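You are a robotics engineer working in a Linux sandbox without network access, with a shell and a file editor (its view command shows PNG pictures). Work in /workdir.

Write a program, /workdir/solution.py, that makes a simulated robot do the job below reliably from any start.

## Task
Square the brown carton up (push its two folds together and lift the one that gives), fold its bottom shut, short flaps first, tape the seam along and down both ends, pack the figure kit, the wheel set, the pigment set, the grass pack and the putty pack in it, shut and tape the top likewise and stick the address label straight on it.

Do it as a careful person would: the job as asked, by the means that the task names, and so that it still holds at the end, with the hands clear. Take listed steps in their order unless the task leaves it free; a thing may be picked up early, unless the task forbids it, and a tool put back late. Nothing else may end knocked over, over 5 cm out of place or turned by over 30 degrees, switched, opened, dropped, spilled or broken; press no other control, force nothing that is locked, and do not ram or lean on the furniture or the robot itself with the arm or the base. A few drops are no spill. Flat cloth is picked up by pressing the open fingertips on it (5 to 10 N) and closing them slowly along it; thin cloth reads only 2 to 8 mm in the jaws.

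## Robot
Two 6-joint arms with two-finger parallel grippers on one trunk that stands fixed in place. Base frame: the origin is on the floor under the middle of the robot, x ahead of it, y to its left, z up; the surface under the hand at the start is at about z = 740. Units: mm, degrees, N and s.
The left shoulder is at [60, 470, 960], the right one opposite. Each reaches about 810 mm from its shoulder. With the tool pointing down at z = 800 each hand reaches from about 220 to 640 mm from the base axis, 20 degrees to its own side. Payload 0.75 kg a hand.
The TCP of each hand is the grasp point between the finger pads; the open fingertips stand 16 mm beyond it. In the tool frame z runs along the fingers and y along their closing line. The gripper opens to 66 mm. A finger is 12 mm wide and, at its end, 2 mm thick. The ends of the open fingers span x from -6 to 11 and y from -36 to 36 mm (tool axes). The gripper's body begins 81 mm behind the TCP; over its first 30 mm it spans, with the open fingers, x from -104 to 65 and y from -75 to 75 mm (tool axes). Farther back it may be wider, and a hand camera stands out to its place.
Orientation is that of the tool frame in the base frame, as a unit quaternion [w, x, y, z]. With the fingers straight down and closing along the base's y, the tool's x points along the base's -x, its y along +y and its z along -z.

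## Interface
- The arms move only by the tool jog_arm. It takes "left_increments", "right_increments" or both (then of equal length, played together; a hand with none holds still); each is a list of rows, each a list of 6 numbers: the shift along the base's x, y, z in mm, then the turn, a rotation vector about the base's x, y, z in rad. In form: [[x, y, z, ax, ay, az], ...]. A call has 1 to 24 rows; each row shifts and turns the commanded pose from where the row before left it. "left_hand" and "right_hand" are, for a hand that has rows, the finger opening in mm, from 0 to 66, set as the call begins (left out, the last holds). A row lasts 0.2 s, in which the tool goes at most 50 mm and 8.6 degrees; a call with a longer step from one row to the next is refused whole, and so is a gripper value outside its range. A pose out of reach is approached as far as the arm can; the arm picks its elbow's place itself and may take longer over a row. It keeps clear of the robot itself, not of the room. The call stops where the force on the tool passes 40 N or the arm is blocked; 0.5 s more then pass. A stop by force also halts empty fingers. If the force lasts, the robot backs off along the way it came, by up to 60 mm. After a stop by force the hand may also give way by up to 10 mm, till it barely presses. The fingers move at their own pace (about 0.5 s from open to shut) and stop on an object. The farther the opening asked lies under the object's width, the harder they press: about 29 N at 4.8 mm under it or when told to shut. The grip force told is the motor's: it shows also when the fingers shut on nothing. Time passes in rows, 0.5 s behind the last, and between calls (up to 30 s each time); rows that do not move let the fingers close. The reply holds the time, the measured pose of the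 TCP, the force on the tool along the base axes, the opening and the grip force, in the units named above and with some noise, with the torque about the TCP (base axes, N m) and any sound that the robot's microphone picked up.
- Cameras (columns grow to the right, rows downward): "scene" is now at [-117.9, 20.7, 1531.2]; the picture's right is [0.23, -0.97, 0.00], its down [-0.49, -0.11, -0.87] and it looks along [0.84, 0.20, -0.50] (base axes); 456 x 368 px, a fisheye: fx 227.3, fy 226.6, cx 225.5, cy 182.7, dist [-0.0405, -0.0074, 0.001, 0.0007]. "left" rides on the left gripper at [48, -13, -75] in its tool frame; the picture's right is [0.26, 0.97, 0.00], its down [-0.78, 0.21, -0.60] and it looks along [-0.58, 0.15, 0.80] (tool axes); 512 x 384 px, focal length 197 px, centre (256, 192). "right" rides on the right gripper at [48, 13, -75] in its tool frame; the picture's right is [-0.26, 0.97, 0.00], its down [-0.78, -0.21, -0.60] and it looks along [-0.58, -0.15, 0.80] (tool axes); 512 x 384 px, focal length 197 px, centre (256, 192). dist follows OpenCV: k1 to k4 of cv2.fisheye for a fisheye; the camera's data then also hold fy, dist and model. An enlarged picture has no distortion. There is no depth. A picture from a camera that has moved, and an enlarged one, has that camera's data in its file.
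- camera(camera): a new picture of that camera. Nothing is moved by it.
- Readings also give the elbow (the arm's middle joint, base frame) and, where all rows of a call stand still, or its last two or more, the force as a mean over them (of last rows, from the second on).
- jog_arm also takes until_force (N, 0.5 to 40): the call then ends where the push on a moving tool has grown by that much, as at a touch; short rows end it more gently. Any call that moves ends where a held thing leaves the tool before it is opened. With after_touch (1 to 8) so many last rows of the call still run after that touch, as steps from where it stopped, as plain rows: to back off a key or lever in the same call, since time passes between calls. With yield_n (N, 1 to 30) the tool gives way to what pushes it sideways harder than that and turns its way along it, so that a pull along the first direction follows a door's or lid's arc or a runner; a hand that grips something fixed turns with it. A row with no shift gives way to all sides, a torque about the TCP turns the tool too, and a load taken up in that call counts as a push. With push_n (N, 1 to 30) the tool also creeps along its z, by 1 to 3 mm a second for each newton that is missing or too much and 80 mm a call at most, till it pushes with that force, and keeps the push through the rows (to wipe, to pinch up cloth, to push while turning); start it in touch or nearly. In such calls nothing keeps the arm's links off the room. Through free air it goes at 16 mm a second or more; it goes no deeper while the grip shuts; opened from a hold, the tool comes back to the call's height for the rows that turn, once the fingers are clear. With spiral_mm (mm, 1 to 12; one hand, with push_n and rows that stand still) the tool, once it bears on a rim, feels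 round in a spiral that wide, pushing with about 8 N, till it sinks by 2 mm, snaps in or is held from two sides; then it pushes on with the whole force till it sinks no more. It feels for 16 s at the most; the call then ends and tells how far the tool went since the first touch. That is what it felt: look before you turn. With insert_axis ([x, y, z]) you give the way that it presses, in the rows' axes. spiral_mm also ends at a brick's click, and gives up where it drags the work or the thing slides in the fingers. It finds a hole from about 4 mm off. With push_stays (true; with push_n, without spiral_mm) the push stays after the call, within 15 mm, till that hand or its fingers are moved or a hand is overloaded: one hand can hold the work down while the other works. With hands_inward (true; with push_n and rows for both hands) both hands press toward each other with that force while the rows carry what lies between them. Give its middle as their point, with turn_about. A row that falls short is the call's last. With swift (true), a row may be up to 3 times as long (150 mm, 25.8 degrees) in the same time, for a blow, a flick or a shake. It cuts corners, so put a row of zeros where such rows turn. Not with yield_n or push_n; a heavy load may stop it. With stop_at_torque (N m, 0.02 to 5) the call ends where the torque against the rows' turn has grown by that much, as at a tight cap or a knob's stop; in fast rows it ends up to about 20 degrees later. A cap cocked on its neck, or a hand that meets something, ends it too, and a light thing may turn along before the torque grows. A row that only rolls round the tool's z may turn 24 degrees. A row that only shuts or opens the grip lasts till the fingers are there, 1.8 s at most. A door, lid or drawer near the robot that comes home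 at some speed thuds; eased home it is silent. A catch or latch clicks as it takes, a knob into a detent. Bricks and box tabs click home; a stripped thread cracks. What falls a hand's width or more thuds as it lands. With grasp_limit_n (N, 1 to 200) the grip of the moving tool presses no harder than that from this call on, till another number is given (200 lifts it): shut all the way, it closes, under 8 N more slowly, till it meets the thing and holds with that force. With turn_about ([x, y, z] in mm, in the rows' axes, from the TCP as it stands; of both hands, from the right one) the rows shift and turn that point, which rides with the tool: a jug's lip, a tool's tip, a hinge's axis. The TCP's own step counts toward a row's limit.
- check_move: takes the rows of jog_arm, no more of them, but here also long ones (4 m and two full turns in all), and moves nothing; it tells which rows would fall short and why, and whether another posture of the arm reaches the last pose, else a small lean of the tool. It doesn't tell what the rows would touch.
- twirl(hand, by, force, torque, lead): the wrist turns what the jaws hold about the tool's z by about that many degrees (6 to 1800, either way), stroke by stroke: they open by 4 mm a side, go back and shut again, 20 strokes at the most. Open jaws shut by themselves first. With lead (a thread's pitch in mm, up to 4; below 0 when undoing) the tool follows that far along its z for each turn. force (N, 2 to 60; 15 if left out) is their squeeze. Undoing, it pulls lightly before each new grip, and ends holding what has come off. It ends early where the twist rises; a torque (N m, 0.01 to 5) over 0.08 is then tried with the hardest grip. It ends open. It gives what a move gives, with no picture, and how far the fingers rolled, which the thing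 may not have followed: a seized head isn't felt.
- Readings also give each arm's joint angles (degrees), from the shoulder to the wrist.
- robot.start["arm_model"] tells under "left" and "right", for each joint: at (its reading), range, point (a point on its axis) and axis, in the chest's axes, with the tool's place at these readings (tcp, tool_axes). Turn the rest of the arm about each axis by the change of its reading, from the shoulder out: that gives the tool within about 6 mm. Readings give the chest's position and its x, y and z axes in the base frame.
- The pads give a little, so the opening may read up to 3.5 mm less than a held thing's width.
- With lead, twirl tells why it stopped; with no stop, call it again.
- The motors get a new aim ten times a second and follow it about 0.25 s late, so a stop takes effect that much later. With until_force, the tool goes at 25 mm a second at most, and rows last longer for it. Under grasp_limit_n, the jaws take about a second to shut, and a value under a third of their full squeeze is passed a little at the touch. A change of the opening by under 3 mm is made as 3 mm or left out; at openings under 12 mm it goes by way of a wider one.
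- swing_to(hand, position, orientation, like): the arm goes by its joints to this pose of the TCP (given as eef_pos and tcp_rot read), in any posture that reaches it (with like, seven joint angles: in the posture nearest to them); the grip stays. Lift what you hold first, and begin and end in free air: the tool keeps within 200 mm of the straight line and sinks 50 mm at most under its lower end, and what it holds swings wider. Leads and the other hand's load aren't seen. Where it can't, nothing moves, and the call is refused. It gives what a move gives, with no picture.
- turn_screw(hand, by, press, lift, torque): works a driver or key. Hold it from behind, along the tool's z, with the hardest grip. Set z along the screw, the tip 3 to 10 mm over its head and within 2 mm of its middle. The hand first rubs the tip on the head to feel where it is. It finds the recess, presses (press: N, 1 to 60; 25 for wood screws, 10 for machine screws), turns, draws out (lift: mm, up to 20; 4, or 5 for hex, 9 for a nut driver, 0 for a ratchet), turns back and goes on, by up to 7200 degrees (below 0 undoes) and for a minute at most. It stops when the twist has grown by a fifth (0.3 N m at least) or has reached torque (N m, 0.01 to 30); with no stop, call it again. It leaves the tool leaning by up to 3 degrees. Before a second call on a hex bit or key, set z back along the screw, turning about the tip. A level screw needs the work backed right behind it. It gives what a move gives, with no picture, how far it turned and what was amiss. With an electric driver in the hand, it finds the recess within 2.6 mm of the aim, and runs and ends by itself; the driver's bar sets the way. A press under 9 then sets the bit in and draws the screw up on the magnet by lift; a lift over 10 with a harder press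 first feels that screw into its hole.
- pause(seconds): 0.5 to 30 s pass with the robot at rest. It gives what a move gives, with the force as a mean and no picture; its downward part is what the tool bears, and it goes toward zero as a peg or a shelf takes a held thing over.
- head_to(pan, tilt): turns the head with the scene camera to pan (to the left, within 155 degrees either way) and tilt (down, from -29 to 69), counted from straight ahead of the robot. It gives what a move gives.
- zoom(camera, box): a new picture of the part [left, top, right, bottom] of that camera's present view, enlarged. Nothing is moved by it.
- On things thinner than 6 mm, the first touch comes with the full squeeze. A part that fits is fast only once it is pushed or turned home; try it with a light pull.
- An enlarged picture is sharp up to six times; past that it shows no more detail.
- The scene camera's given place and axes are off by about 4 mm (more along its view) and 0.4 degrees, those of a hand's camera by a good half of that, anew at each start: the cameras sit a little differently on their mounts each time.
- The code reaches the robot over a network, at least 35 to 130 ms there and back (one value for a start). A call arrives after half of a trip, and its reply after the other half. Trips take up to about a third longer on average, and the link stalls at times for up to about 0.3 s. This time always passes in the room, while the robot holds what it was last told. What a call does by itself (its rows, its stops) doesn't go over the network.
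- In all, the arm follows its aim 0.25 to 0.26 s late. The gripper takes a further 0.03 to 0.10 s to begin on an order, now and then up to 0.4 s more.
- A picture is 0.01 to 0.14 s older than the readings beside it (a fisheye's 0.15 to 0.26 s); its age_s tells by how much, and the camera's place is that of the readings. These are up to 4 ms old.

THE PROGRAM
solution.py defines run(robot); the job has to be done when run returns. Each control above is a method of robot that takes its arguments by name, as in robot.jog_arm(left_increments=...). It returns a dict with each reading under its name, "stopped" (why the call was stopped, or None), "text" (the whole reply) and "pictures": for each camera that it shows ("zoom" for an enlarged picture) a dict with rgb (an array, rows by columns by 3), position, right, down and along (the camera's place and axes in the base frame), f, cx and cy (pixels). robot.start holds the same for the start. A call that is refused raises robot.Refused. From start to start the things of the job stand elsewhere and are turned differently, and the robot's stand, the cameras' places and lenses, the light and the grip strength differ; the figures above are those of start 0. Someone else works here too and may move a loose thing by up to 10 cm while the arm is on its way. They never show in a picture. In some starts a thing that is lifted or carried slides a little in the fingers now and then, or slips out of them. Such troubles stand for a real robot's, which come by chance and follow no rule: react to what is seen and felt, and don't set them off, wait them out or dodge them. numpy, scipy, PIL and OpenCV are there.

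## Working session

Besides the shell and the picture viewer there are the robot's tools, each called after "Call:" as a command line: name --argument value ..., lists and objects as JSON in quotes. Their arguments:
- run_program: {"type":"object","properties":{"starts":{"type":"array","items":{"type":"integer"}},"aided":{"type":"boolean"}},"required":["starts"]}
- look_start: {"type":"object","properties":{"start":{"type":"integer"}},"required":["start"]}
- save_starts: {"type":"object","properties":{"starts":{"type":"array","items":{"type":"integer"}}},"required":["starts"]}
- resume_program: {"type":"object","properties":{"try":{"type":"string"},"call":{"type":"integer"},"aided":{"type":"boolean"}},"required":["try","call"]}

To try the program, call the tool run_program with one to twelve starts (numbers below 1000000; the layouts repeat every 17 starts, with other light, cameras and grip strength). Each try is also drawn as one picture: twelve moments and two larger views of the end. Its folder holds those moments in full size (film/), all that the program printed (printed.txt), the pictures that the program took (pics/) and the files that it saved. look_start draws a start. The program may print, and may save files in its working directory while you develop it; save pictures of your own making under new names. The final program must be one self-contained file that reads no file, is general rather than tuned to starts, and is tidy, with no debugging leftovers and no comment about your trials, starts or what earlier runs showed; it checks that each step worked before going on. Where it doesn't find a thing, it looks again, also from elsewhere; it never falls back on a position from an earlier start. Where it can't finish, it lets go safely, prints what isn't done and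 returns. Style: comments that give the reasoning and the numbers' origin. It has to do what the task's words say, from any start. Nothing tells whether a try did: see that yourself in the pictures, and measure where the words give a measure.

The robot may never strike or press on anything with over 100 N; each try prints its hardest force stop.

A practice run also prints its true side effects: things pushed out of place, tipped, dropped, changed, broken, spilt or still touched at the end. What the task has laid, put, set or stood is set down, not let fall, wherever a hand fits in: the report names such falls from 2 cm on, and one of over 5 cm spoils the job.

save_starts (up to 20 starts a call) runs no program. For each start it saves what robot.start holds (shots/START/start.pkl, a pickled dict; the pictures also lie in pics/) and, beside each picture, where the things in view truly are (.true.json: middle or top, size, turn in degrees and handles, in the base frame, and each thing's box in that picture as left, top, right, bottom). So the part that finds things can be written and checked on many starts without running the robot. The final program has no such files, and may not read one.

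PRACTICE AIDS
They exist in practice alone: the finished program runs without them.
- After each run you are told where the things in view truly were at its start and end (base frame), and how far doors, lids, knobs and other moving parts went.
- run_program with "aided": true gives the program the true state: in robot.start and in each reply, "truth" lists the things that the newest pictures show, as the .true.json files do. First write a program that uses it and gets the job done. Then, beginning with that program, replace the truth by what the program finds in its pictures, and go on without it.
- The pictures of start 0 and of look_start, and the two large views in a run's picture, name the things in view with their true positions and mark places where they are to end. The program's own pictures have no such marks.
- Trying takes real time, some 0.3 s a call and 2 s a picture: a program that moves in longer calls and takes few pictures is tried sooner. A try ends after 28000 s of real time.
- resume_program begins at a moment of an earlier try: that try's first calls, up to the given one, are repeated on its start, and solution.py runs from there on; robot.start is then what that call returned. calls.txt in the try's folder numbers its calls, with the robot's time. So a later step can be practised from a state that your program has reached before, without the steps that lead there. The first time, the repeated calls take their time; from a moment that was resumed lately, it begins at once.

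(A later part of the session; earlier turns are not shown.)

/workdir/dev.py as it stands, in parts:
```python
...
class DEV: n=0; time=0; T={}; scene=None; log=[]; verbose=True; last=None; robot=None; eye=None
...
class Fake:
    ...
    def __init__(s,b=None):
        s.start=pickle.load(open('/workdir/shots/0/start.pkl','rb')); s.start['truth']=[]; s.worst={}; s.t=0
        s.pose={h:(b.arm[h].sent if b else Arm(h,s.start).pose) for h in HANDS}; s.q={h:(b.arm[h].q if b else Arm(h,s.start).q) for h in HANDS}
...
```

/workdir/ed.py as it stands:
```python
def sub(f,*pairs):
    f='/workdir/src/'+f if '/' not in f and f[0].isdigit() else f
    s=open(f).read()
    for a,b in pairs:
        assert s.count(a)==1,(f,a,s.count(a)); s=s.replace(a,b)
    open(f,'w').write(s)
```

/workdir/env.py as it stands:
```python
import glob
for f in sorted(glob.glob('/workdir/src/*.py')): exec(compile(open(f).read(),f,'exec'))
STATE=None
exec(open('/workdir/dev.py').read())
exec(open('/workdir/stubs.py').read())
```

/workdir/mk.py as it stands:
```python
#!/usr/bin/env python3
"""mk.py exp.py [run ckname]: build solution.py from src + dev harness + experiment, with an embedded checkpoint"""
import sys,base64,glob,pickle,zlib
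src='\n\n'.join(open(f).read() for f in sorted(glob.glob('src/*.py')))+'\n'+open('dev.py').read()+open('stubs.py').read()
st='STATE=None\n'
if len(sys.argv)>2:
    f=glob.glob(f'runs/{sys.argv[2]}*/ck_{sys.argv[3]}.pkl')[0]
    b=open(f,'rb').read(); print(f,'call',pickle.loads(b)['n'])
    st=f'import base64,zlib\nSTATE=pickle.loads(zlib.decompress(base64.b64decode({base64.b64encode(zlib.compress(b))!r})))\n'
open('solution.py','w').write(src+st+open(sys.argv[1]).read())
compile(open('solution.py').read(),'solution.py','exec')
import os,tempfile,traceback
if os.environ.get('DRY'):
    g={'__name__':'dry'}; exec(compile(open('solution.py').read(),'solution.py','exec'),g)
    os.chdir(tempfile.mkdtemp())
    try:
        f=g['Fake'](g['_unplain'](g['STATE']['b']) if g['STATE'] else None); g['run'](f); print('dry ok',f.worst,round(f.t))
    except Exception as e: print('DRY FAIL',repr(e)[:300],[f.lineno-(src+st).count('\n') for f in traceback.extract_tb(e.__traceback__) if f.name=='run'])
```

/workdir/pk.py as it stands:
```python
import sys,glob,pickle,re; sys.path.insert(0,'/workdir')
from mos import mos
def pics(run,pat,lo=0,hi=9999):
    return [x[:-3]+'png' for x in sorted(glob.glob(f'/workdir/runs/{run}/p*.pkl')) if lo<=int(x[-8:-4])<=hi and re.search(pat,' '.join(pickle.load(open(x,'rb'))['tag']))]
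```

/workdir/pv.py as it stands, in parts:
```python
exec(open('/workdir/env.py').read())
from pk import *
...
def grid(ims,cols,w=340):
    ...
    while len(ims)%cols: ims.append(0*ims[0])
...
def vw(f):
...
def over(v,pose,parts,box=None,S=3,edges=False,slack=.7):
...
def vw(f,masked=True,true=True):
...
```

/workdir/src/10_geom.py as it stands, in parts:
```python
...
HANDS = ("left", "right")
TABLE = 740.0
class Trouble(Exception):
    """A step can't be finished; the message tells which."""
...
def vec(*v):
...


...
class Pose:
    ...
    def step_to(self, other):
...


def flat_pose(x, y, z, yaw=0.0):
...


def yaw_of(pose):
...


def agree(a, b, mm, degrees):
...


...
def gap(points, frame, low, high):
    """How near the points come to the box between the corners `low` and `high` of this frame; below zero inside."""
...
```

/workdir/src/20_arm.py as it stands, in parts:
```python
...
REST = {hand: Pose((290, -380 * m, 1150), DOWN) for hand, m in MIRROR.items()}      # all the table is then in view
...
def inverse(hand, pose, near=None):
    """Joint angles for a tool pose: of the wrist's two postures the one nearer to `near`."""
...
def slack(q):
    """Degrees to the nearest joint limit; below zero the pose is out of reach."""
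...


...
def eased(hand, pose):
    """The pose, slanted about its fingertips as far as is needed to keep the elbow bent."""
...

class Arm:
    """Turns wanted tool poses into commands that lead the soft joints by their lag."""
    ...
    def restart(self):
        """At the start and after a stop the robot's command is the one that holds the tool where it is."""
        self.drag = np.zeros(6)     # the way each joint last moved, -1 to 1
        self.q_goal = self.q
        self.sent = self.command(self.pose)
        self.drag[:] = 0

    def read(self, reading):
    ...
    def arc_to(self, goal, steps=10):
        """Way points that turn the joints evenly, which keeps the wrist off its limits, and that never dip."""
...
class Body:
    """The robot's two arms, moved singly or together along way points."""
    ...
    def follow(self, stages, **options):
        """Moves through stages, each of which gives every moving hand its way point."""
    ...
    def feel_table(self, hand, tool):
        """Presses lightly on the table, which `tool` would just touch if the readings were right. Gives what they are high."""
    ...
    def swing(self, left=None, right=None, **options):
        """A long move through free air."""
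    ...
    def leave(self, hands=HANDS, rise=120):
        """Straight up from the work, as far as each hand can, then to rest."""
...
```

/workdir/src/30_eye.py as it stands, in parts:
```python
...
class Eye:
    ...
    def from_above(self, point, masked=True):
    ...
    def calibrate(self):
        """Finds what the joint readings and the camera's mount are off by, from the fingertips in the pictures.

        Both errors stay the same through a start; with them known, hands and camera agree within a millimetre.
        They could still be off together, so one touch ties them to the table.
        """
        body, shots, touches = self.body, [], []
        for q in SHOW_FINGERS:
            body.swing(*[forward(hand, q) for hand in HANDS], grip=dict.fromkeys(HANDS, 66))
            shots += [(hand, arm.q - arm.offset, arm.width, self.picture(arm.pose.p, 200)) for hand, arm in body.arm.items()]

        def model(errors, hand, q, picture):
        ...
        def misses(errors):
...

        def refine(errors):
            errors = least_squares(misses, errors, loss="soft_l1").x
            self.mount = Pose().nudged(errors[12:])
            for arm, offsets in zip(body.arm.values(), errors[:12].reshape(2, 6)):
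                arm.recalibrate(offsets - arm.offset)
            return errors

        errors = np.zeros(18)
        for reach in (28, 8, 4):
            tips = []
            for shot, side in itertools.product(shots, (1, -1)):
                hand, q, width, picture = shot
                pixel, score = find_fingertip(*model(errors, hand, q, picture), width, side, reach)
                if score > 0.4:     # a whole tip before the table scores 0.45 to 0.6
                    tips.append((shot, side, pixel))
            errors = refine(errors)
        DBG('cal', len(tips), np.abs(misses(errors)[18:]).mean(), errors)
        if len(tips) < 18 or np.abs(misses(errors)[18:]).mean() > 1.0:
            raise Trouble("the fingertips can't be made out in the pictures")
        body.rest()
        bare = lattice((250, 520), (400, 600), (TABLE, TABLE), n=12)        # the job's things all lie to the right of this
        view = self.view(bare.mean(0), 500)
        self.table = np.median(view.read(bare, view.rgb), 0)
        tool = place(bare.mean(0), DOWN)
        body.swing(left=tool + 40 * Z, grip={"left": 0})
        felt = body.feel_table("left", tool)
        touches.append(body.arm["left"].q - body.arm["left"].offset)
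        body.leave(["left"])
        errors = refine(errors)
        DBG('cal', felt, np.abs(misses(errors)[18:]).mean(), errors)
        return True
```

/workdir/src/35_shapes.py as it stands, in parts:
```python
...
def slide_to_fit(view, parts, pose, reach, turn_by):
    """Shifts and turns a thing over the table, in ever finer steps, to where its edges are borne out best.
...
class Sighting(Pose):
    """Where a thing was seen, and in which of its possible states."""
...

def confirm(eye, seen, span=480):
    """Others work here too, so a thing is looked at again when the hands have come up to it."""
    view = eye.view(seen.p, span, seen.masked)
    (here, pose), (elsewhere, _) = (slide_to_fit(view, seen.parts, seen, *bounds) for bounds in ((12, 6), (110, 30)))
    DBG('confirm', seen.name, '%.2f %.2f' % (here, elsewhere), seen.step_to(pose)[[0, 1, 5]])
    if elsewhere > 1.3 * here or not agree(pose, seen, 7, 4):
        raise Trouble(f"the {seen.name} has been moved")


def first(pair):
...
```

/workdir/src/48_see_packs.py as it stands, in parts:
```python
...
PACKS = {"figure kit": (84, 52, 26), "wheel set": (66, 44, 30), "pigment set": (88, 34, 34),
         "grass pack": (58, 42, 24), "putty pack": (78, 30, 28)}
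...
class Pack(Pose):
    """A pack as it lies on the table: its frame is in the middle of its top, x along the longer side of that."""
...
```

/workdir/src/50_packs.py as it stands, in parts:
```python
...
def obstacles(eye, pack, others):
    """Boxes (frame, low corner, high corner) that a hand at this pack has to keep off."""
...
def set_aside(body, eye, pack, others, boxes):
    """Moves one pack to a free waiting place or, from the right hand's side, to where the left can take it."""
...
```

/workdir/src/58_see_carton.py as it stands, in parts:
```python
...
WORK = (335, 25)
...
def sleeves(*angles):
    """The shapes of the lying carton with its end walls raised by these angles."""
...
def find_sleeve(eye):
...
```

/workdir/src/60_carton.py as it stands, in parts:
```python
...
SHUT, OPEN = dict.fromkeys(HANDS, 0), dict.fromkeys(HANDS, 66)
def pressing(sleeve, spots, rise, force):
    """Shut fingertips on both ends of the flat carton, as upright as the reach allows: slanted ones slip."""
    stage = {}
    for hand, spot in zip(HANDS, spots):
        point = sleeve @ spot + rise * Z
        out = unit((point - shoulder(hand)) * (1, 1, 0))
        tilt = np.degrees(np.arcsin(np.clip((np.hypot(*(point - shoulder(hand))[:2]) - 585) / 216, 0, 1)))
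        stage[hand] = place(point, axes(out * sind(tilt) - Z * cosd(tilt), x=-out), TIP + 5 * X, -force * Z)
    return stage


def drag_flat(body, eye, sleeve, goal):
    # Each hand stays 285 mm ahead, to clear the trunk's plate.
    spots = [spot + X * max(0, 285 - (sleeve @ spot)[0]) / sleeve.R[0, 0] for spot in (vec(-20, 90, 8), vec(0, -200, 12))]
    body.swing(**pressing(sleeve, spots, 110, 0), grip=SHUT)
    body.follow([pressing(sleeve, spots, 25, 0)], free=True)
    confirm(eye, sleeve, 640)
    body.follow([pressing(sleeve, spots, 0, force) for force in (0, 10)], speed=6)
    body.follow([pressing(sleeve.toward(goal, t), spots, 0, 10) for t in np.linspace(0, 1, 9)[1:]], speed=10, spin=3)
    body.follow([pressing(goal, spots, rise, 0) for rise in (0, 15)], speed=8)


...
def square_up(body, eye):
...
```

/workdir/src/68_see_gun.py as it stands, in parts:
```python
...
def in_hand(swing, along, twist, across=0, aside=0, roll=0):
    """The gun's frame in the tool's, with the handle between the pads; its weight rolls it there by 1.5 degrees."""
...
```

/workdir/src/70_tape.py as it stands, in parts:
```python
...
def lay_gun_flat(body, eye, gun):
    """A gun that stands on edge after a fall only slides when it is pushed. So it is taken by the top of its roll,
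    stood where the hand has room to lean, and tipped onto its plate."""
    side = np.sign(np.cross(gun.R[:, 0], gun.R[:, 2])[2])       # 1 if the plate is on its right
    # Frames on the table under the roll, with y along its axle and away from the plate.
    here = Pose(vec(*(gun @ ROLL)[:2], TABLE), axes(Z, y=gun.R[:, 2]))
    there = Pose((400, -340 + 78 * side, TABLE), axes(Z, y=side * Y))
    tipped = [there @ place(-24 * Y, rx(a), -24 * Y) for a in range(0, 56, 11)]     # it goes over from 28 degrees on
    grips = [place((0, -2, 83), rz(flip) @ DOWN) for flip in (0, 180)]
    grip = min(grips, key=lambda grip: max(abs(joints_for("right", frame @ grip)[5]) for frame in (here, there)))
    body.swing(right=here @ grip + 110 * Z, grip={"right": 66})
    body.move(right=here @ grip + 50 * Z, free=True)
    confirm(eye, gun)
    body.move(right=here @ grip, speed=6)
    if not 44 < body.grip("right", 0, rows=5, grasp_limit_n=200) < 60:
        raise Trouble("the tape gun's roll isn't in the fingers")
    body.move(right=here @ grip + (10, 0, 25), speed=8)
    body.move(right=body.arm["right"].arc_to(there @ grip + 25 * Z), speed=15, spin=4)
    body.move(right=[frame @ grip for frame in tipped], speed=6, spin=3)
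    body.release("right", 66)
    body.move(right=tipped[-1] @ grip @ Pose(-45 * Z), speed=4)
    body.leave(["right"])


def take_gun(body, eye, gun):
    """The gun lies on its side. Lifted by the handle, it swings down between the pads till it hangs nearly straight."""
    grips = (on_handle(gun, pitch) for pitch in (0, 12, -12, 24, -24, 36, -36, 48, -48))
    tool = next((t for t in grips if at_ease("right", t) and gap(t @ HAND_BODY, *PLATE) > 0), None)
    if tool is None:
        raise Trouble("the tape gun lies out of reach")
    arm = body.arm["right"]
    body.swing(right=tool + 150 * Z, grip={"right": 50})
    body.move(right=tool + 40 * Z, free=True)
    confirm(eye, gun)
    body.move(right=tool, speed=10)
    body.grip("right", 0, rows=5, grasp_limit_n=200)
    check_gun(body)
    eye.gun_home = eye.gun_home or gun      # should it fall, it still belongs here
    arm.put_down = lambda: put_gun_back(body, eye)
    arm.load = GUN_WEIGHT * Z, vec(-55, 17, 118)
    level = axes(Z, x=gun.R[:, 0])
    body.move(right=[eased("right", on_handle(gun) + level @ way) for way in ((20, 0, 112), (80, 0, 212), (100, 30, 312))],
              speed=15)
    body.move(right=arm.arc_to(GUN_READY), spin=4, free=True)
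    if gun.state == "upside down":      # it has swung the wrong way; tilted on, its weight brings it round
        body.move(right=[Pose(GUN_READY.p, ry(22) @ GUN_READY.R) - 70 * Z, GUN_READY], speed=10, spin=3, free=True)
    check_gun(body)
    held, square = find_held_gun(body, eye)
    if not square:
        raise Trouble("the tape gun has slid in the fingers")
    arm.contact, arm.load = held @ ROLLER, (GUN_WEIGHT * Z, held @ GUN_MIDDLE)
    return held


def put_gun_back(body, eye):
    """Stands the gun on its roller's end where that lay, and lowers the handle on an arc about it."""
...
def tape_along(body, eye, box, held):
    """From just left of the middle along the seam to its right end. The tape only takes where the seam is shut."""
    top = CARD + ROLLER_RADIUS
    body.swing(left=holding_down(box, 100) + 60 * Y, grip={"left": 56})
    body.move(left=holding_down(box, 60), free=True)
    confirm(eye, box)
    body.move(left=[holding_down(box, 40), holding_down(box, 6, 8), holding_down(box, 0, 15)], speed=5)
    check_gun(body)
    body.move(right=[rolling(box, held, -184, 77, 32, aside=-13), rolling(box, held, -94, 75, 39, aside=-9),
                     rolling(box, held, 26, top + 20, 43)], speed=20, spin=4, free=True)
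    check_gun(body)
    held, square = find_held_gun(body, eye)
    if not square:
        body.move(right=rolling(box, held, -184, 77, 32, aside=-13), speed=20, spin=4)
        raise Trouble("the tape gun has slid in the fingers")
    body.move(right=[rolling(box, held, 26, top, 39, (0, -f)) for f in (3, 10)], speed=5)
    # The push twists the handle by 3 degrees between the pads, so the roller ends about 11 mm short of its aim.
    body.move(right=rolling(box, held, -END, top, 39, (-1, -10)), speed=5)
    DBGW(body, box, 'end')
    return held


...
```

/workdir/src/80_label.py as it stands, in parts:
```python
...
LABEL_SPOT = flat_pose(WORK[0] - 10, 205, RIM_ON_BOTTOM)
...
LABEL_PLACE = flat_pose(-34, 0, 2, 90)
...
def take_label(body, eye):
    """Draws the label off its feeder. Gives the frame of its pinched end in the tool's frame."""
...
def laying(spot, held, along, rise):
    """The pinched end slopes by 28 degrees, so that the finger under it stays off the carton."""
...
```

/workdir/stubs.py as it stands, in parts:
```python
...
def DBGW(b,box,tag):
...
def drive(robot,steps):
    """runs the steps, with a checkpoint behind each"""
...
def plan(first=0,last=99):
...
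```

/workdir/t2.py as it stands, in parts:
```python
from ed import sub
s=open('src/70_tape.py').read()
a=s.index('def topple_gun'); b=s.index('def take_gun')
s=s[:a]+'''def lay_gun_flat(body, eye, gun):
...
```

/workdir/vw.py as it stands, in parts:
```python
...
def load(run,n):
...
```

```bash
cd /workdir; rm -rf src_old3; cp -r src src_old3; python3 - <<'E'
exec(open('ed.py').read())
sub('35_shapes.py',('''def confirm(eye, seen, span=480):
    """Others work here too, so a thing is looked at again when the hands have come up to it."""
    view = eye.view(seen.p, span, seen.masked)
    (here, pose), (elsewhere, _) = (slide_to_fit(view, seen.parts, seen, *bounds) for bounds in ((12, 6), (110, 30)))
    DBG('confirm', seen.name, '%.2f %.2f' % (here, elsewhere), seen.step_to(pose)[[0, 1, 5]])
    if elsewhere > 1.3 * here or not agree(pose, seen, 7, 4):
        raise Trouble(f"the {seen.name} has been moved")
''','''def look_again(eye, seen, span=480):
    """Where the thing is now. With the hands in the way a fit is poorer, so a small difference counts as none."""
    view = eye.view(seen.p, span, seen.masked)
    (here, near), (elsewhere, far) = (slide_to_fit(view, seen.parts, seen, *bounds) for bounds in ((12, 6), (110, 30)))
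    DBG('confirm', seen.name, '%.2f %.2f' % (here, elsewhere), seen.step_to(near)[[0, 1, 5]])
    if elsewhere > 1.3 * here:
        return far
    return seen if agree(near, seen, 7, 4) else near


def confirm(eye, seen, span=480):
    """Others work here too, so a thing is looked at again when the hands have come up to it."""
    if look_again(eye, seen, span) is not seen:
        raise Trouble(f"the {seen.name} has been moved")
'''))
sub('80_label.py',('''    confirm(eye, box)
    # The free end''','''    spot = look_again(eye, box) @ LABEL_PLACE       # the label can't be put down to begin anew
    # The free end'''))
sub('30_eye.py',('''        felt = body.feel_table("left", tool)
''','''        body.feel_table("left", tool)
'''),('''        errors = refine(errors)
        DBG('cal', felt, np.abs(misses(errors)[18:]).mean(), errors)
''','''        refine(errors)
'''),("Both errors stay the same through a start; with them known,","Both errors are constant; with them known,"))
sub('20_arm.py',('"""At the start and after a stop','"""At first, and after a stop,'))
sub('70_tape.py',('''    body.move(right=here @ grip + (10, 0, 25), speed=8)
    body.move(right=body.arm["right"].arc_to(there @ grip + 25 * Z), speed=15, spin=4)
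''','''    arm = body.arm["right"]
    arm.put_down = lambda: body.move(right=arm.goal + min(0, (here @ grip).p[2] - arm.goal.p[2]) * Z, speed=5)
    body.move(right=here @ grip + (10, 0, 25), speed=8)
    body.move(right=arm.arc_to(there @ grip + 25 * Z), speed=15, spin=4)
'''))
E
cat > mc.py <<'E'
exec(open('/workdir/env.py').read())
import sys,collections
def P(*a): pass
def DBG(*a): pass
DBGA=DBGW=DBG
class FB(Body):
    def __init__(s):
        st=pickle.load(open('/workdir/shots/0/start.pkl','rb')); s.still=True; s.arm={h:Arm(h,st) for h in HANDS}; s.low=[]
        for h,a in s.arm.items(): a.q=inverse(h,REST[h]); a.pose=REST[h]; a.restart()
    def call(s,tool,**k):
        for a in s.arm.values(): a.q=a.q_goal; a.pose=a.goal
        return dict(stopped=None,text='')
    move=[c for c in Body.__mro__ if 'move' in c.__dict__][-1].move
class FE: feeder=None; gun_home=None
confirm=confirm_pack=check_hold=check_gun=lambda *a,**k:None
rng=np.random.default_rng(1); what=sys.argv[1]; N=int(sys.argv[2]); bad=[]
for i in range(N):
    b=FB(); e=FE(); e.feeder=flat_pose(rng.uniform(530,640),rng.uniform(-70,15),815,rng.uniform(-13,13))
    try:
        if what=='pack':
            n=list(PACKS)[i%5]
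            while True:
                x,y=rng.uniform(230,700),rng.uniform(0,340); pk=Pack(n,PACKS[n],x,y,rng.uniform(-90,90))
                if gap(pk.corners,e.feeder,(-57,-60,-75),(86,60,0))>20: break
            info=(n[:3],round(x),round(y),round(yaw_of(pk)))
            set_aside(b,e,pk,[],obstacles(e,pk,[]))
        elif what=='gun':
            x,y,a=rng.uniform(330,520),rng.uniform(-560,-380),rng.uniform(-25,15); info=(round(x),round(y),round(a))
            g=Sighting(flat_pose(x,y,769,a),'gun','flat',None,True)
            find_held_gun=lambda b,e:(in_hand(-24,15,0),True)
            take_gun(b,e,g); put_gun_back(b,e)
        elif what=='label':
            e.feeder=flat_pose(rng.uniform(510,670),rng.uniform(-90,40),815,rng.uniform(-18,18)); info=(*e.feeder.p[:2].round(),round(yaw_of(e.feeder)))
            find_label=lambda e:e.feeder
            held=take_label(b,e); b.swing(right=eased("right",laying(LABEL_SPOT@LABEL_PLACE,held,-40,115)))
        elif what=='flat':
            x,y,a=rng.uniform(260,480),rng.uniform(-230,-20),rng.uniform(-35,35); info=(round(x),round(y),round(a))
            drag_flat(b,e,flat_pose(x,y,740,a),flat_pose(*WORK,TABLE)); b.leave()
    except Trouble as t: bad.append((info,str(t)[:60]))
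print(what,len(bad),'of',N)
for x in sorted(bad)[:int(sys.argv[3])]: print(x)
E
sed -n '/^class Body/,/^def /p' dev.py | head -5; grep -n "^Body\|^class\|^_B" dev.py
(time python3 mc.py gun 120 14; python3 mc.py label 150 14) 2>&1 | tail -40 & python3 mc.py flat 120 12 > v/f.txt 2>&1; python3 mc.py pack 200 16 >> v/f.txt 2>&1; wait; cat v/f.txt
```

```text
13:class DEV: n=0; time=0; T={}; scene=None; log=[]; verbose=True; last=None; robot=None; eye=None
32:Body.call=call
43:Body.move=move
47:Body.grip=grip
108:class Fake:
gun 1 of 120
((519, -552, 8), "the right hand can't reach [ 600. -559. 1017.]")

real	0m10.226s
user	0m9.699s
sys	0m0.174s
label 1 of 150
((np.float64(669.0), np.float64(34.0), -15), 'the label lies out of reach')
flat 8 of 120
((426, -216, -23), "the left hand can't reach [ 442. -124.  775.]")
((446, -204, 16), "the left hand can't reach [ 402. -123.  765.]")
((450, -199, 25), "the left hand can't reach [ 394. -127.  765.]")
((455, -164, -33), "the left hand can't reach [487. -77. 765.]")
((459, -226, -14), "the left hand can't reach [ 459. -131.  785.]")
((469, -182, -24), "the left hand can't reach [486. -91. 775.]")
((472, -198, -1), "the left hand can't reach [ 453. -107.  770.]")
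((478, -221, 23), "the left hand can't reach [ 424. -144.  780.]")
pack 9 of 200
(('fig', 676, 106, -14), 'the figure kit lies out of reach')
(('fig', 681, 78, 12), 'the figure kit lies out of reach')
(('gra', 684, 156, 61), 'the grass pack lies out of reach')
(('pig', 693, 177, 76), 'the pigment set lies out of reach')
(('put', 670, 70, -65), 'the putty pack lies out of reach')
(('put', 677, 77, -61), 'the putty pack lies out of reach')
(('put', 700, 89, 63), 'the putty pack lies out of reach')
(('whe', 669, 152, 41), 'the wheel set lies out of reach')
(('whe', 682, 184, 84), 'the wheel set lies out of reach')
```

```bash
cd /workdir; grep -E "see carton|confirm carton|TROUBLE" runs/096_start15/log.txt | head -12 | cut -c1-150; grep -lE "has been moved" runs/*/log.txt | tr '\n' ' '; python3 - <<'E'
import pickle,glob,numpy as np
for r in sorted(glob.glob('runs/09[0-6]*')+glob.glob('runs/08[3-9]*')):
    L=open(r+'/log.txt').read()
    for l in L.split('\n'):
        if 'has been moved' in l and 'TROUBLE' in l: print(r[5:],l[:75])
E
python3 - <<'E'
import pickle,glob
fs=sorted(glob.glob('/workdir/runs/096_start16/p*.pkl'))
last=None
for f in fs[:40]:
    k=pickle.load(open(f,'rb')); t={t['name']:t for t in k['truth']}.get('wheel set')
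    if t and (t['centre'],t['yaw'])!=last: last=(t['centre'],t['yaw']); print(f[-9:],last)
E
```

```text
153    see carton 0.11 2 [308. -96. 740.] 6.8 err [4.  2.9] -0.2 
154    see carton 0.11 2 [309. -97. 740.] 6.8 err [5.1 2.2] -0.2 
158    confirm carton 0.05 0.06 [-6.1 -4.5  0.4]
158 TROUBLE square_up the carton has been moved ['square_up:1155', 'drag_flat:1078', 'confirm:747']
164    see carton 0.11 2 [308. -96. 740.] 7.0 err [4.  2.7] -0.0 
165    see carton 0.10 2 [ 309. -101.  740.] 6.8 err [ 5.3 -1.7] -0.2 
169    confirm carton 0.06 0.06 [-5.4 -0.7 -0.4]
176    see carton 0.12 2 [338.  23. 740.] 0.8 err [3.6 1.2] 0.8 
177    see carton 0.11 2 [338.  23. 740.] 0.8 err [3.8 1.2] 0.8 
181    confirm carton 0.10 0.10 [-1.8 -0.9 -1.1]
201    see carton 0.17 89 [334.  22. 740.] 0.2 err [-0.5  1.3] 0.2 lw=89.5
202    see carton 0.16 90.5 [334.  19. 740.] -0.1 err [-0.5 -2.2] -0.1 lw=89.5
runs/083_start0/log.txt runs/084_start8/log.txt runs/087_start1/log.txt runs/090_start1/log.txt runs/092_start5/log.txt runs/093_start7/log.txt runs/096_start15/log.txt runs/096_start16/log.txt 083_start0 63 TROUBLE clear_packs the wheel set has been moved ['set_aside:597', 'pick
084_start8 99 TROUBLE clear_packs the pigment set has been moved ['set_aside:597', 'pi
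087_start1 359 TROUBLE tape_right_half the tape gun has been moved ['tape_right_half:1
090_start1 531 TROUBLE pack_next the figure kit has been moved ['pack_next:1372', 'pic
092_start5 73 TROUBLE clear_packs the grass pack has been moved ['clear_packs:993', 's
093_start7 504 TROUBLE pack_next the figure kit has been moved ['pack_next:1398', 'pic
096_start15 158 TROUBLE square_up the carton has been moved ['square_up:1155', 'drag_fl
096_start16 52 TROUBLE clear_packs the wheel set has been moved ['clear_packs:993', 'se
p0002.pkl ([432.0, 258.0, 755.0], -81.0)
p0052.pkl ([375.0, 210.0, 755.0], -85.0)
p0077.pkl ([541.0, 613.0, 755.0], 1.0)
```

```bash
cd /workdir; python3 - <<'E'
import glob,re,collections,numpy as np
S=collections.defaultdict(list); C=collections.defaultdict(list)
for r in sorted(glob.glob('runs/09[0-6]*')+glob.glob('runs/087*')):
    fl=[]
    for l in open(r+'/log.txt'):
        m=re.match(r'\d+\s+see (carton|tape gun|label) (\S+) (.*?) \[',l)
        if m:
            st=m[3]
            if m[1]=='carton' and st[0]!='(' : st='flat' if float(st)<20 else 'sleeve'
            S[m[1],st].append(float(m[2]))
            if m[1]=='carton' and st=='flat': fl.append(m[2])
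        m=re.match(r'\d+\s+confirm (\D+) (\S+) (\S+)( \[(.*)\])?',l)
        if m: C[m[1]].append((float(m[2]),float(m[3]),np.hypot(*np.array(m[5].split(),float)[:2]) if m[5] else 0,r[5:]))
        m=re.match(r'\d+\s+held (\S+)',l)
        if m: S['held',''].append(float(m[1]))
        m=re.match(r'\d+\s+cal (\d+) (\S+)',l)
        if m and '.' not in m[1]: S['caltips',''].append(int(m[1])); S['calres',''].append(float(m[2]))
        m=re.match(r'\d+\s+tape \[(.*)\]',l)
        if m:
            v=np.array(m[1].split(),float)
            if v.min()>15: S['tape',str(len(v))].append(v.min())
    print(r[5:],' '.join(fl),end=' | ')
print()
for k,v in sorted(S.items()): print(k,len(v),np.round(np.percentile(v,[0,5,50,100]),2))
for k,v in C.items():
    a=np.array([x[:3] for x in v]); print(k,len(v),'here',np.percentile(a[:,0],[0,5,50]).round(2),'ratio',np.sort(a[:,1]/np.maximum(a[:,0],.001))[-4:].round(2),'d',np.sort(a[:,2])[-5:].round(1))
E
```

```text
087_start0 0.19 0.17 0.13 0.12 | 087_start1 0.14 0.13 0.14 0.13 | 090_start1 0.13 0.13 0.14 0.12 | 090_start2 0.19 0.18 0.18 0.17 0.14 0.14 | 090_start3  | 090_start4 0.18 0.16 0.15 0.14 | 091_start2  | 092_start2 0.19 0.18 0.19 0.17 0.17 0.16 0.17 0.16 0.15 0.14 | 092_start3 0.15 0.15 0.15 0.15 0.13 0.13 | 092_start5 0.19 0.17 0.17 0.16 | 093_start6 0.17 0.16 0.14 0.14 0.13 0.13 | 093_start7 0.18 0.17 0.17 0.16 0.13 0.13 0.12 0.11 | 093_start8 0.20 0.18 0.17 0.16 0.15 0.15 | 093_start9 0.21 0.18 0.18 0.17 0.13 0.12 | 094_start8  | 095_start10 0.15 0.14 0.14 0.13 0.14 0.13 | 095_start11 0.19 0.17 0.16 0.15 0.15 0.14 | 095_start12 0.13 0.12 0.13 0.12 | 095_start13 0.16 0.14 0.16 0.15 0.13 0.12 | 096_start14 0.19 0.17 0.15 0.15 0.13 0.12 | 096_start15 0.11 0.11 0.11 0.10 0.12 0.11 | 096_start16 0.18 0.17 0.14 0.14 0.13 0.12 |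 096_start8 0.20 0.18 0.16 0.16 0.15 0.16 | 
('calres', '') 21 [0.37 0.37 0.48 0.66]
('caltips', '') 21 [28. 29. 31. 32.]
('carton', '(0, -42)') 144 [0.16 0.18 0.21 0.24]
('carton', '(0, 0)') 74 [0.17 0.18 0.19 0.21]
('carton', '(85, -42)') 16 [0.18 0.2  0.21 0.24]
('carton', '(85, 0)') 20 [0.18 0.2  0.25 0.26]
('carton', '(85, 10)') 6 [0.2  0.2  0.25 0.27]
('carton', '(87, 53)') 113 [0.15 0.21 0.27 0.3 ]
('carton', '(90, 90)') 310 [0.14 0.16 0.2  0.24]
('carton', 'flat') 114 [0.1  0.12 0.15 0.21]
('carton', 'sleeve') 60 [0.15 0.16 0.17 0.19]
('held', '') 321 [0.08 0.22 0.25 0.27]
('label', 'on its feeder') 37 [0.26 0.26 0.29 0.31]
('label', 'on the carton') 25 [0.18 0.18 0.31 0.34]
('tape', '15') 68 [32.   37.35 45.5  54.  ]
('tape', '7') 66 [47. 51. 64. 83.]
('tape gun', 'flat') 84 [0.18 0.18 0.19 0.22]
('tape gun', 'on its roll') 18 [0.09 0.09 0.09 0.19]
('tape gun', 'on its roller') 4 [0.11 0.11 0.11 0.12]
pigment set 78 here [0.42 0.5  0.67] ratio [1.02 1.02 1.02 1.04] d [0. 0. 0. 0. 0.]
wheel set 74 here [-0.56  0.31  0.66] ratio [  1.02   1.03   1.04 520.  ] d [0. 0. 0. 0. 0.]
putty pack 72 here [0.29 0.5  0.69] ratio [1.02 1.02 1.02 1.04] d [0. 0. 0. 0. 0.]
figure kit 76 here [-0.68  0.29  0.59] ratio [  1.03   1.03   1.04 730.  ] d [0. 0. 0. 0. 0.]
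grass pack 74 here [-0.72  0.47  0.68] ratio [1.02 1.02 1.02 1.02] d [0. 0. 0. 0. 0.]
carton 458 here [0.05 0.12 0.17] ratio [1.08 1.09 1.09 1.2 ] d [3.8 3.9 4.4 5.4 7.6]
tape gun 94 here [0.05 0.11 0.15] ratio [1.   1.   1.06 2.8 ] d [1.8 1.8 1.9 2.  6.4]
label 16 here [0.23 0.23 0.25] ratio [1. 1. 1. 1.] d [0.7 1.2 1.4 1.4 1.6]
```

```bash
cd /workdir; cat > t.py <<'E'
exec(open('pv.py').read())
ims=[]
for f in ('runs/096_start15/p0154.png','runs/096_start15/p0158.png','runs/096_start8/'+os.path.basename(pics('096_start8','find_sleeve')[1])):
    k,v=vw('/workdir/'+f); t=k['T']['brown carton']; pose=flat_pose(*t['centre'][:2],740,t['yaw']+90)
    s,p=slide_to_fit(v,sleeves(2)[2][1],pose,12,4); print(s,v.rgb.mean((0,1)).round())
    ims.append(over(v,p,sleeves(2)[2][1],S=2))
grid(ims,3,420)
E
python3 t.py
```

```text
Traceback (most recent call last):
  File "/workdir/t.py", line 3, in <module>
    for f in ('runs/096_start15/p0154.png','runs/096_start15/p0158.png','runs/096_start8/'+os.path.basename(pics('096_start8','find_sleeve')[1])):
                                                                                           ^^
NameError: name 'os' is not defined. Did you mean: 'mos'? Or did you forget to import 'os'?
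```

View /workdir/v/a.png

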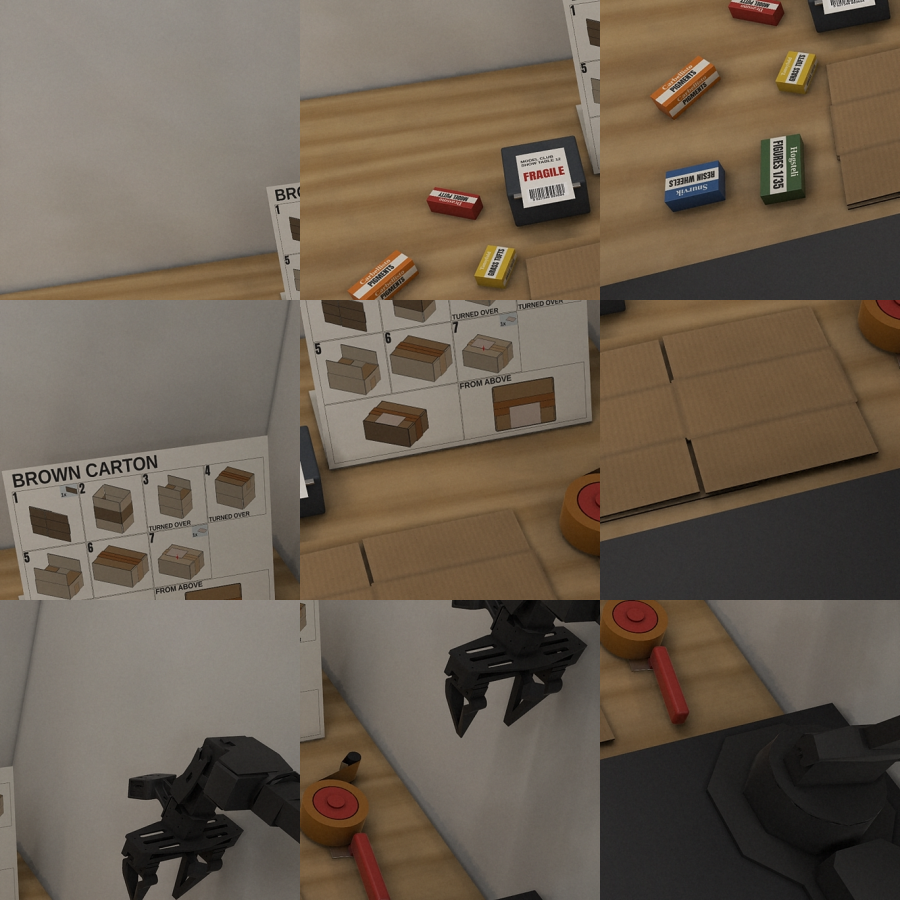

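```bash
cd /workdir; sed -i '1a import os' t.py; python3 t.py
```

```text
0.10642063 [111.  88.  64.]
0.055326764 [91. 73. 55.]
0.18302307 [115.  98.  75.]
```

View /workdir/v/a.png

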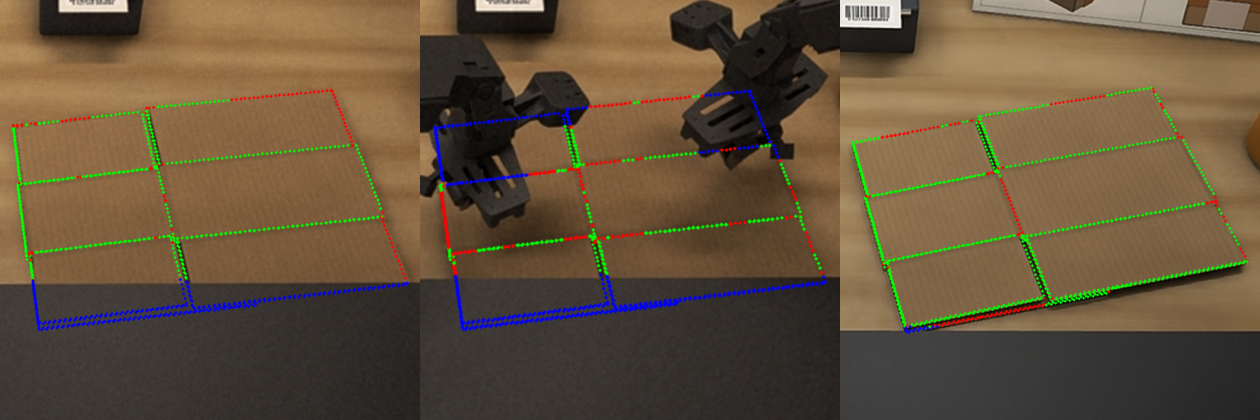

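```bash
cd /workdir; cat > t.py <<'E'
exec(open('pv.py').read())
import os,glob
o=[]
for r in sorted(glob.glob('runs/09[356]_*')):
    r=os.path.basename(r); row=[]
    for f,y in ((pics(r,'find_packs')[0],450),(pics(r,'find_sleeve')[0],-95)):
        k,v=vw(f); sh=sleeves(2,14,35,60,78,89)
        if y>0: row.append(max(slide_to_fit(v,p,flat_pose(400,y,0)@fr,160,40)[0] for fr,p in sh.values()))
        else: row.append([round(float(slide_to_fit(v,p,flat_pose(365,y,0)@fr,160,40)[0]),2) for fr,p in sh.values()])
    print(r,round(float(row[0]),3),row[1],flush=True)
E
time python3 t.py
```

```text
093_start6 0.056 [0.17, 0.11, 0.06, 0.05, 0.05, 0.05]
093_start7 0.048 [0.18, 0.1, 0.06, 0.06, 0.05, 0.05]
093_start8 0.054 [0.2, 0.11, 0.06, 0.07, 0.05, 0.05]
093_start9 0.061 [0.21, 0.1, 0.07, 0.07, 0.06, 0.06]
095_start10 0.058 [0.15, 0.09, 0.05, 0.06, 0.05, 0.05]
095_start11 0.057 [0.19, 0.1, 0.05, 0.05, 0.07, 0.05]
095_start12 0.046 [0.13, 0.09, 0.04, 0.05, 0.04, 0.06]
095_start13 0.051 [0.16, 0.07, 0.06, 0.04, 0.05, 0.06]
096_start14 0.071 [0.19, 0.11, 0.06, 0.07, 0.06, 0.05]
096_start15 0.056 [0.11, 0.08, 0.04, 0.04, 0.05, 0.05]
096_start16 0.051 [0.18, 0.1, 0.04, 0.05, 0.05, 0.07]
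096_start8 0.054 [0.2, 0.11, 0.06, 0.07, 0.05, 0.05]
real	2m32.985s
user	2m42.202s
sys	0m4.711s
```

```bash
cd /workdir; python3 - <<'E'
exec(open('ed.py').read())
sub('35_shapes.py',('def look_again(eye, seen, span=480):','def look_again(eye, seen, span=480, within=7):'),
 ('agree(near, seen, 7, 4) else near','agree(near, seen, within, 4) else near'),
 ('def confirm(eye, seen, span=480):','def confirm(eye, seen, **options):'),('look_again(eye, seen, span) is not','look_again(eye, seen, **options) is not'))
sub('60_carton.py',('''    """Shut fingertips on both ends of the flat carton, as upright''','''    """Shut fingertips on these spots of the flat carton, as upright'''),
('for hand, spot in zip(HANDS, spots):','for hand, spot in spots.items():'),
('''    # Each hand stays 285 mm ahead, to clear the trunk's plate.
    spots = [spot + X * max(0, 285 - (sleeve @ spot)[0]) / sleeve.R[0, 0] for spot in (vec(-20, 90, 8), vec(0, -200, 12))]
    body.swing(**pressing(sleeve, spots, 110, 0), grip=SHUT)
    body.follow([pressing(sleeve, spots, 25, 0)], free=True)
    confirm(eye, sleeve, 640)
''','''    """A fingertip on each end steers it. Where the left one can't get at it, the right one brings it halfway first."""
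    spots = {hand: spot + X * max(0, 285 - (sleeve @ spot)[0]) / sleeve.R[0, 0]     # 285 mm clear the trunk's plate
             for hand, spot in zip(HANDS, (vec(-20, 90, 8), vec(0, -200, 12)))}
    if slack(inverse("left", pressing(sleeve, spots, 0, 0)["left"])) < 3:
        spots, goal = {"right": vec(0, -75, 12)}, sleeve + (goal.p - sleeve.p) / 2
    body.swing(**pressing(sleeve, spots, 110, 0), grip=dict.fromkeys(spots, 0))
    body.follow([pressing(sleeve, spots, 25, 0)], free=True)
    confirm(eye, sleeve, span=640, within=15)
'''),('''    confirm(eye, sleeve, 640)
    if angle < 5:''','''    confirm(eye, sleeve, span=640)
    if angle < 5:'''))
E
python3 mc.py flat 150 12
cat > e2.py <<'E'
def far(b,eye):
    """put the flat carton far right, as a mover might; the head's pictures are then made useless once"""
    s=find_sleeve(eye); drag_flat(b,eye,s,flat_pose(395,-150,TABLE,0)); b.leave()
    s=find_sleeve(eye); sp={'right':vec(0,-75,12)}; g=s+vec(45,-65,0)
    b.swing(**pressing(s,sp,110,0)); b.follow([pressing(s,sp,25,0)],free=True)
    b.follow([pressing(s,sp,0,f) for f in (0,10)],speed=6); b.follow([pressing(g,sp,0,10)],speed=10); b.follow([pressing(g,sp,r,0) for r in (0,15)],speed=8); b.leave()
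def hands_only(b,eye):
    eye.views=lambda p,span,masked=True: eye.from_above(p,masked)
    try: square_up(b,eye)
    finally: del eye.views
def run(robot):
    DEV.verbose=False
    drive(robot,[far,hands_only]+plan(2,2))
E
python3 mk.py e2.py 096_start15 s01_clear_packs
```

```text
flat 0 of 150
runs/096_start15/ck_s01_clear_packs.pkl call 152
```

Call:
resume_program --try "096_start15" --call 152 --aided true

```text
start 15: the program ran to its end; ended at 455 s after 78 calls; force stops 0; side effects: none; picture: runs/097_start15/film.png
truly, at the start (base frame, mm): brown carton middle [304.0, -99.0, 742.0], turned -83.0 degrees; figure kit middle [253.0, 132.0, 753.0], turned -163.0 degrees; brown carton inside top [265.0, -104.0, 818.0], turned -83.0 degrees; wheel set middle [395.0, 213.0, 755.0], turned -154.0 degrees; pigment set middle [538.0, 81.0, 757.0], turned -78.0 degrees; grass pack middle [608.0, 181.0, 752.0], turned 179.0 degrees; putty pack middle [384.0, 87.0, 754.0], turned 74.0 degrees; address label middle [576.0, -65.0, 815.0], turned -90.0 degrees; brown carton left top flap middle [380.0, -55.0, 748.0], turned to 0.0 degrees (shut 90.0, open 0.0); brown carton left wall middle [300.0, -64.0, 748.0], turned to 2.0 degrees (shut 90.0, open 0.0); brown carton back wall middle [322.0, -248.0, 751.0], turned to 178.0 degrees (shut 90.0, open 0.0); brown carton back top flap middle [405.0, -238.0, 751.0], turned to 0.0 degrees (shut 90.0, open 0.0); brown carton back bottom flap middle [238.0, -258.0, 751.0], turned to 0.0 degrees (shut 90.0, open 0.0); brown carton left bottom flap middle [221.0, -73.0, 748.0], turned to 0.0 degrees (shut 90.0, open 0.0); brown carton front top flap middle [388.0, -89.0, 742.0], turned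 to 0.0 degrees (shut 90.0, open 0.0); brown carton front bottom flap middle [221.0, -109.0, 742.0], turned to 0.0 degrees (shut 90.0, open 0.0)
truly, at the end (base frame, mm): brown carton middle [339.0, 25.0, 742.0], turned -90.0 degrees; figure kit middle [547.0, 492.0, 753.0], turned 2.0 degrees; brown carton inside top [300.0, 25.0, 818.0], turned -90.0 degrees; wheel set middle [540.0, 611.0, 755.0], turned 180.0 degrees; pigment set middle [546.0, 373.0, 757.0], turned 0.0 degrees; grass pack middle [425.0, 562.0, 752.0], turned -180.0 degrees; putty pack middle [427.0, 442.0, 754.0], turned -180.0 degrees; address label middle [576.0, -65.0, 815.0], turned -90.0 degrees; brown carton left bottom flap middle [259.0, 137.0, 819.0], turned to 0.0 degrees (shut 90.0, open 0.0); brown carton left wall middle [339.0, 137.0, 819.0], turned to 90.5 degrees (shut 90.0, open 0.0); brown carton left top flap middle [419.0, 137.0, 819.0], turned to 0.0 degrees (shut 90.0, open 0.0); red tape gun middle [408.0, -510.0, 769.0], turned -24.0 degrees; brown carton back bottom flap middle [256.0, 26.0, 895.0], turned to 0.0 degrees (shut 90.0, open 0.0); brown carton back wall middle [339.0, 26.0, 895.0], turned to 89.5 degrees (shut 90.0, open 0.0); brown carton right bottom flap middle [260.0, -87.0, 819.0], turned to -0.0 degrees (shut 90.0, open 0.0); brown carton right wall middle [340.0, -87.0, 819.0], turned to 90.5 degrees (shut 90.0, open 0.0)
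truly, parts that move: brown carton left top flap turns from 90 (shut) to 0 (open) degrees: 0 at the start, 0 to 0 on the way, 0 at the end; brown carton left wall turns from 90 (shut) to 0 (open) degrees: 2 at the start, 2 to 133.4 on the way, 90.5 at the end; brown carton back wall turns from 90 (shut) to 0 (open) degrees: 178 at the start, 46.6 to 178 on the way, 89.5 at the end; brown carton back top flap turns from 90 (shut) to 0 (open) degrees: 0 at the start, 0 to 0 on the way, 0 at the end; brown carton back bottom flap turns from 90 (shut) to 0 (open) degrees: 0 at the start, 0 to 0 on the way, 0 at the end; brown carton left bottom flap turns from 90 (shut) to 0 (open) degrees: 0 at the start, 0 to 0 on the way, 0 at the end; brown carton front top flap turns from 90 (shut) to 0 (open) degrees: 0 at the start, 0 to 0 on the way, 0 at the end; brown carton front bottom flap turns from 90 (shut) to 0 (open) degrees: 0 at the start, 0 to 0 on the way, 0 at the end
```

```bash
cd /workdir; ./G 097 'see|confirm|TROUBLE|DONE|GAVE' | cut -c1-140; grep "see tape" runs/096_start15/log.txt | cut -c1-120
```

```text
== 097_start15
153 see carton 0.11 2 [308. -96. 740.] 7.0 err [4. 2.9] -0.0 
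154 see carton 0.10 2 [309. -101. 740.] 6.8 err [5.3 -2.2] -0.2 
158 confirm carton 0.06 0.06 [-6.4 -0.5 0.2]
165 see carton 0.18 2 [395. -152. 740.] -0.1 err [3.9 -1.6] -0.1 
166 see carton 0.16 2 [395. -152. 740.] -0.1 err [4.1 -1.6] -0.1 
177 see carton 0.18 2 [432. -199. 740.] 1.6 err [2.4 4.4] 1.6 
181 see carton 0.17 2 [433. -201. 740.] 0.7 err [3. 2.3] 0.7 
185 confirm carton 0.16 0.16 [-1.8 -2.4 -0.1]
192 see carton 0.19 2 [374. -101. 740.] 18.2 err [5. -1.5] 0.2 
193 see carton 0.17 2 [373. -101. 740.] 18.2 err [4.5 -1.5] 0.2 
197 confirm carton 0.13 0.13 [-1.6 -0.3 -0.6]
204 see carton 0.14 2 [344. 26. 740.] 0.7 err [5.1 0.7] 0.7 
205 see carton 0.14 2 [343. 26. 740.] 0.7 err [4.4 1.1] 0.7 
209 confirm carton 0.13 0.13 [0. 0.4 0.4]
229 see carton 0.16 89 [340. 27. 740.] 0.9 err [0.7 2.4] 0.9 lw=90.5
230 see carton 0.17 90.5 [339. 24. 740.] 0.5 err [0.3 -1.1] 0.5 lw=90.5
230 ALL DONE
254    see tape gun 0.20 flat [ 404. -495.  769.] -15.1 err [-1.8  3.5  0. ] 1.9 tilt 0
344    see tape gun 0.21 flat [ 399. -500.  769.] -13.0 err [-2.   3.6  0. ] 2.0 tilt 0
607    see tape gun 0.20 flat [ 398. -501.  769.] -13.2 err [-1.7  3.1  0. ] 1.8 tilt 0
699    see tape gun 0.20 flat [ 396. -501.  769.] -13.8 err [-1.8  3.1  0. ] 2.2 tilt 0
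```

```bash
cd /workdir; ls runs/094_start8/ck*; cat > e2.py <<'E'
def run(robot):
    DEV.verbose=False
    drive(robot,[rest]+plan(5,5))
E
python3 mk.py e2.py 094_start8 first_; python3 - <<'E'
import pickle
s=pickle.load(open('/workdir/runs/094_start8/ck_first_.pkl','rb')); print(s.keys(), str(s['eye'])[:10], s['n'])
E
tail -3 runs/094_start8/calls.txt | cut -c1-120
```

```text
runs/094_start8/ck_first_.pkl
runs/094_start8/ck_first_.pkl call 276
dict_keys(['b', 'n', 'T', 'scene', 'eye']) {'__cls':  276
274 652.9 s pause
275 653.1 s zoom
276 653.3 s zoom
```

Call:
resume_program --try "094_start8" --call 276 --aided true

```text
start 8: the program ran to its end; ended at 792 s after 65 calls; force stops 0; side effects: none; picture: runs/098_start8/film.png
truly, at the start (base frame, mm): brown carton middle [359.0, -152.0, 742.0], turned -78.0 degrees; figure kit middle [263.0, 89.0, 753.0], turned -102.0 degrees; brown carton inside top [320.0, -160.0, 818.0], turned -78.0 degrees; wheel set middle [348.0, 100.0, 755.0], turned -104.0 degrees; pigment set middle [450.0, 100.0, 757.0], turned 179.0 degrees; grass pack middle [556.0, 164.0, 752.0], turned 123.0 degrees; putty pack middle [514.0, 17.0, 754.0], turned 167.0 degrees; address label middle [627.0, -41.0, 815.0], turned -91.0 degrees; brown carton left bottom flap middle [273.0, -134.0, 748.0], turned to 0.0 degrees (shut 90.0, open 0.0); brown carton left wall middle [352.0, -117.0, 748.0], turned to 2.0 degrees (shut 90.0, open 0.0); brown carton front bottom flap middle [277.0, -169.0, 742.0], turned to 0.0 degrees (shut 90.0, open 0.0); brown carton back bottom flap middle [308.0, -316.0, 751.0], turned to 0.0 degrees (shut 90.0, open 0.0); brown carton left top flap middle [430.0, -100.0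, 748.0], turned to 0.0 degrees (shut 90.0, open 0.0); brown carton back wall middle [390.0, -298.0, 751.0], turned to 178.0 degrees (shut 90.0, open 0.0); brown carton front top flap middle [441.0, -134.0, 742.0], turned to 0.0 degrees (shut 90.0, open 0.0); brown carton back top flap middle [472.0, -281.0, 751.0], turned to 0.0 degrees (shut 90.0, open 0.0)
truly, at the end (base frame, mm): brown carton middle [254.0, 24.0, 861.0], turned -88.0 degrees; figure kit middle [432.0, 439.0, 753.0], turned -29.0 degrees; brown carton inside top [331.0, 27.0, 901.0], turned -88.0 degrees; wheel set middle [434.0, 560.0, 755.0], turned 0.0 degrees; pigment set middle [553.0, 488.0, 757.0], turned 180.0 degrees; grass pack middle [553.0, 610.0, 752.0], turned -180.0 degrees; putty pack middle [553.0, 369.0, 754.0], turned -180.0 degrees; address label middle [627.0, -41.0, 815.0], turned -91.0 degrees; brown carton left bottom flap middle [329.0, 100.0, 903.0], turned to 90.0 degrees (shut 90.0, open 0.0); brown carton left wall middle [327.0, 138.0, 861.0], turned to 90.0 degrees (shut 90.0, open 0.0); brown carton right wall middle [336.0, -85.0, 861.0], turned to 90.0 degrees (shut 90.0, open 0.0); brown carton right bottom flap middle [334.0, -47.0, 903.0], turned to 90.0 degrees (shut 90.0, open 0.0); brown carton front bottom flap middle [293.0, 25.0, 907.0], turned to 90.3 degrees (shut 90.0, open 0.0); red tape gun middle [409.0, -528.0, 769.0], turned -15.0 degrees; brown carton back bottom flap middle [370.0, 28.0, 907.0], turned to 90.3 degrees (shut 90.0, open 0.0); brown carton left top flap middle [327.0, 138.0, 782.0], turned to -0.0 degrees (shut 90.0, open 0.0)
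truly, parts that move: brown carton left bottom flap turns from 90 (shut) to 0 (open) degrees: 0 at the start, 0 to 137.5 on the way, 90 at the end; brown carton left wall turns from 90 (shut) to 0 (open) degrees: 2 at the start, 2 to 132.2 on the way, 90 at the end; brown carton front bottom flap turns from 90 (shut) to 0 (open) degrees: 0 at the start, 0 to 90.3 on the way, 90.3 at the end; brown carton back bottom flap turns from 90 (shut) to 0 (open) degrees: 0 at the start, 0 to 90.3 on the way, 90.3 at the end; brown carton left top flap turns from 90 (shut) to 0 (open) degrees: 0 at the start, 0 to 0 on the way, -0 at the end; brown carton back wall turns from 90 (shut) to 0 (open) degrees: 178 at the start, 47.8 to 178 on the way, 90 at the end; brown carton front top flap turns from 90 (shut) to 0 (open) degrees: 0 at the start, 0 to 2.6 on the way, 1.1 at the end; brown carton back top flap turns from 90 (shut) to 0 (open) degrees: 0 at the start, -1 to 1.3 on the way, 0.4 at the end
```

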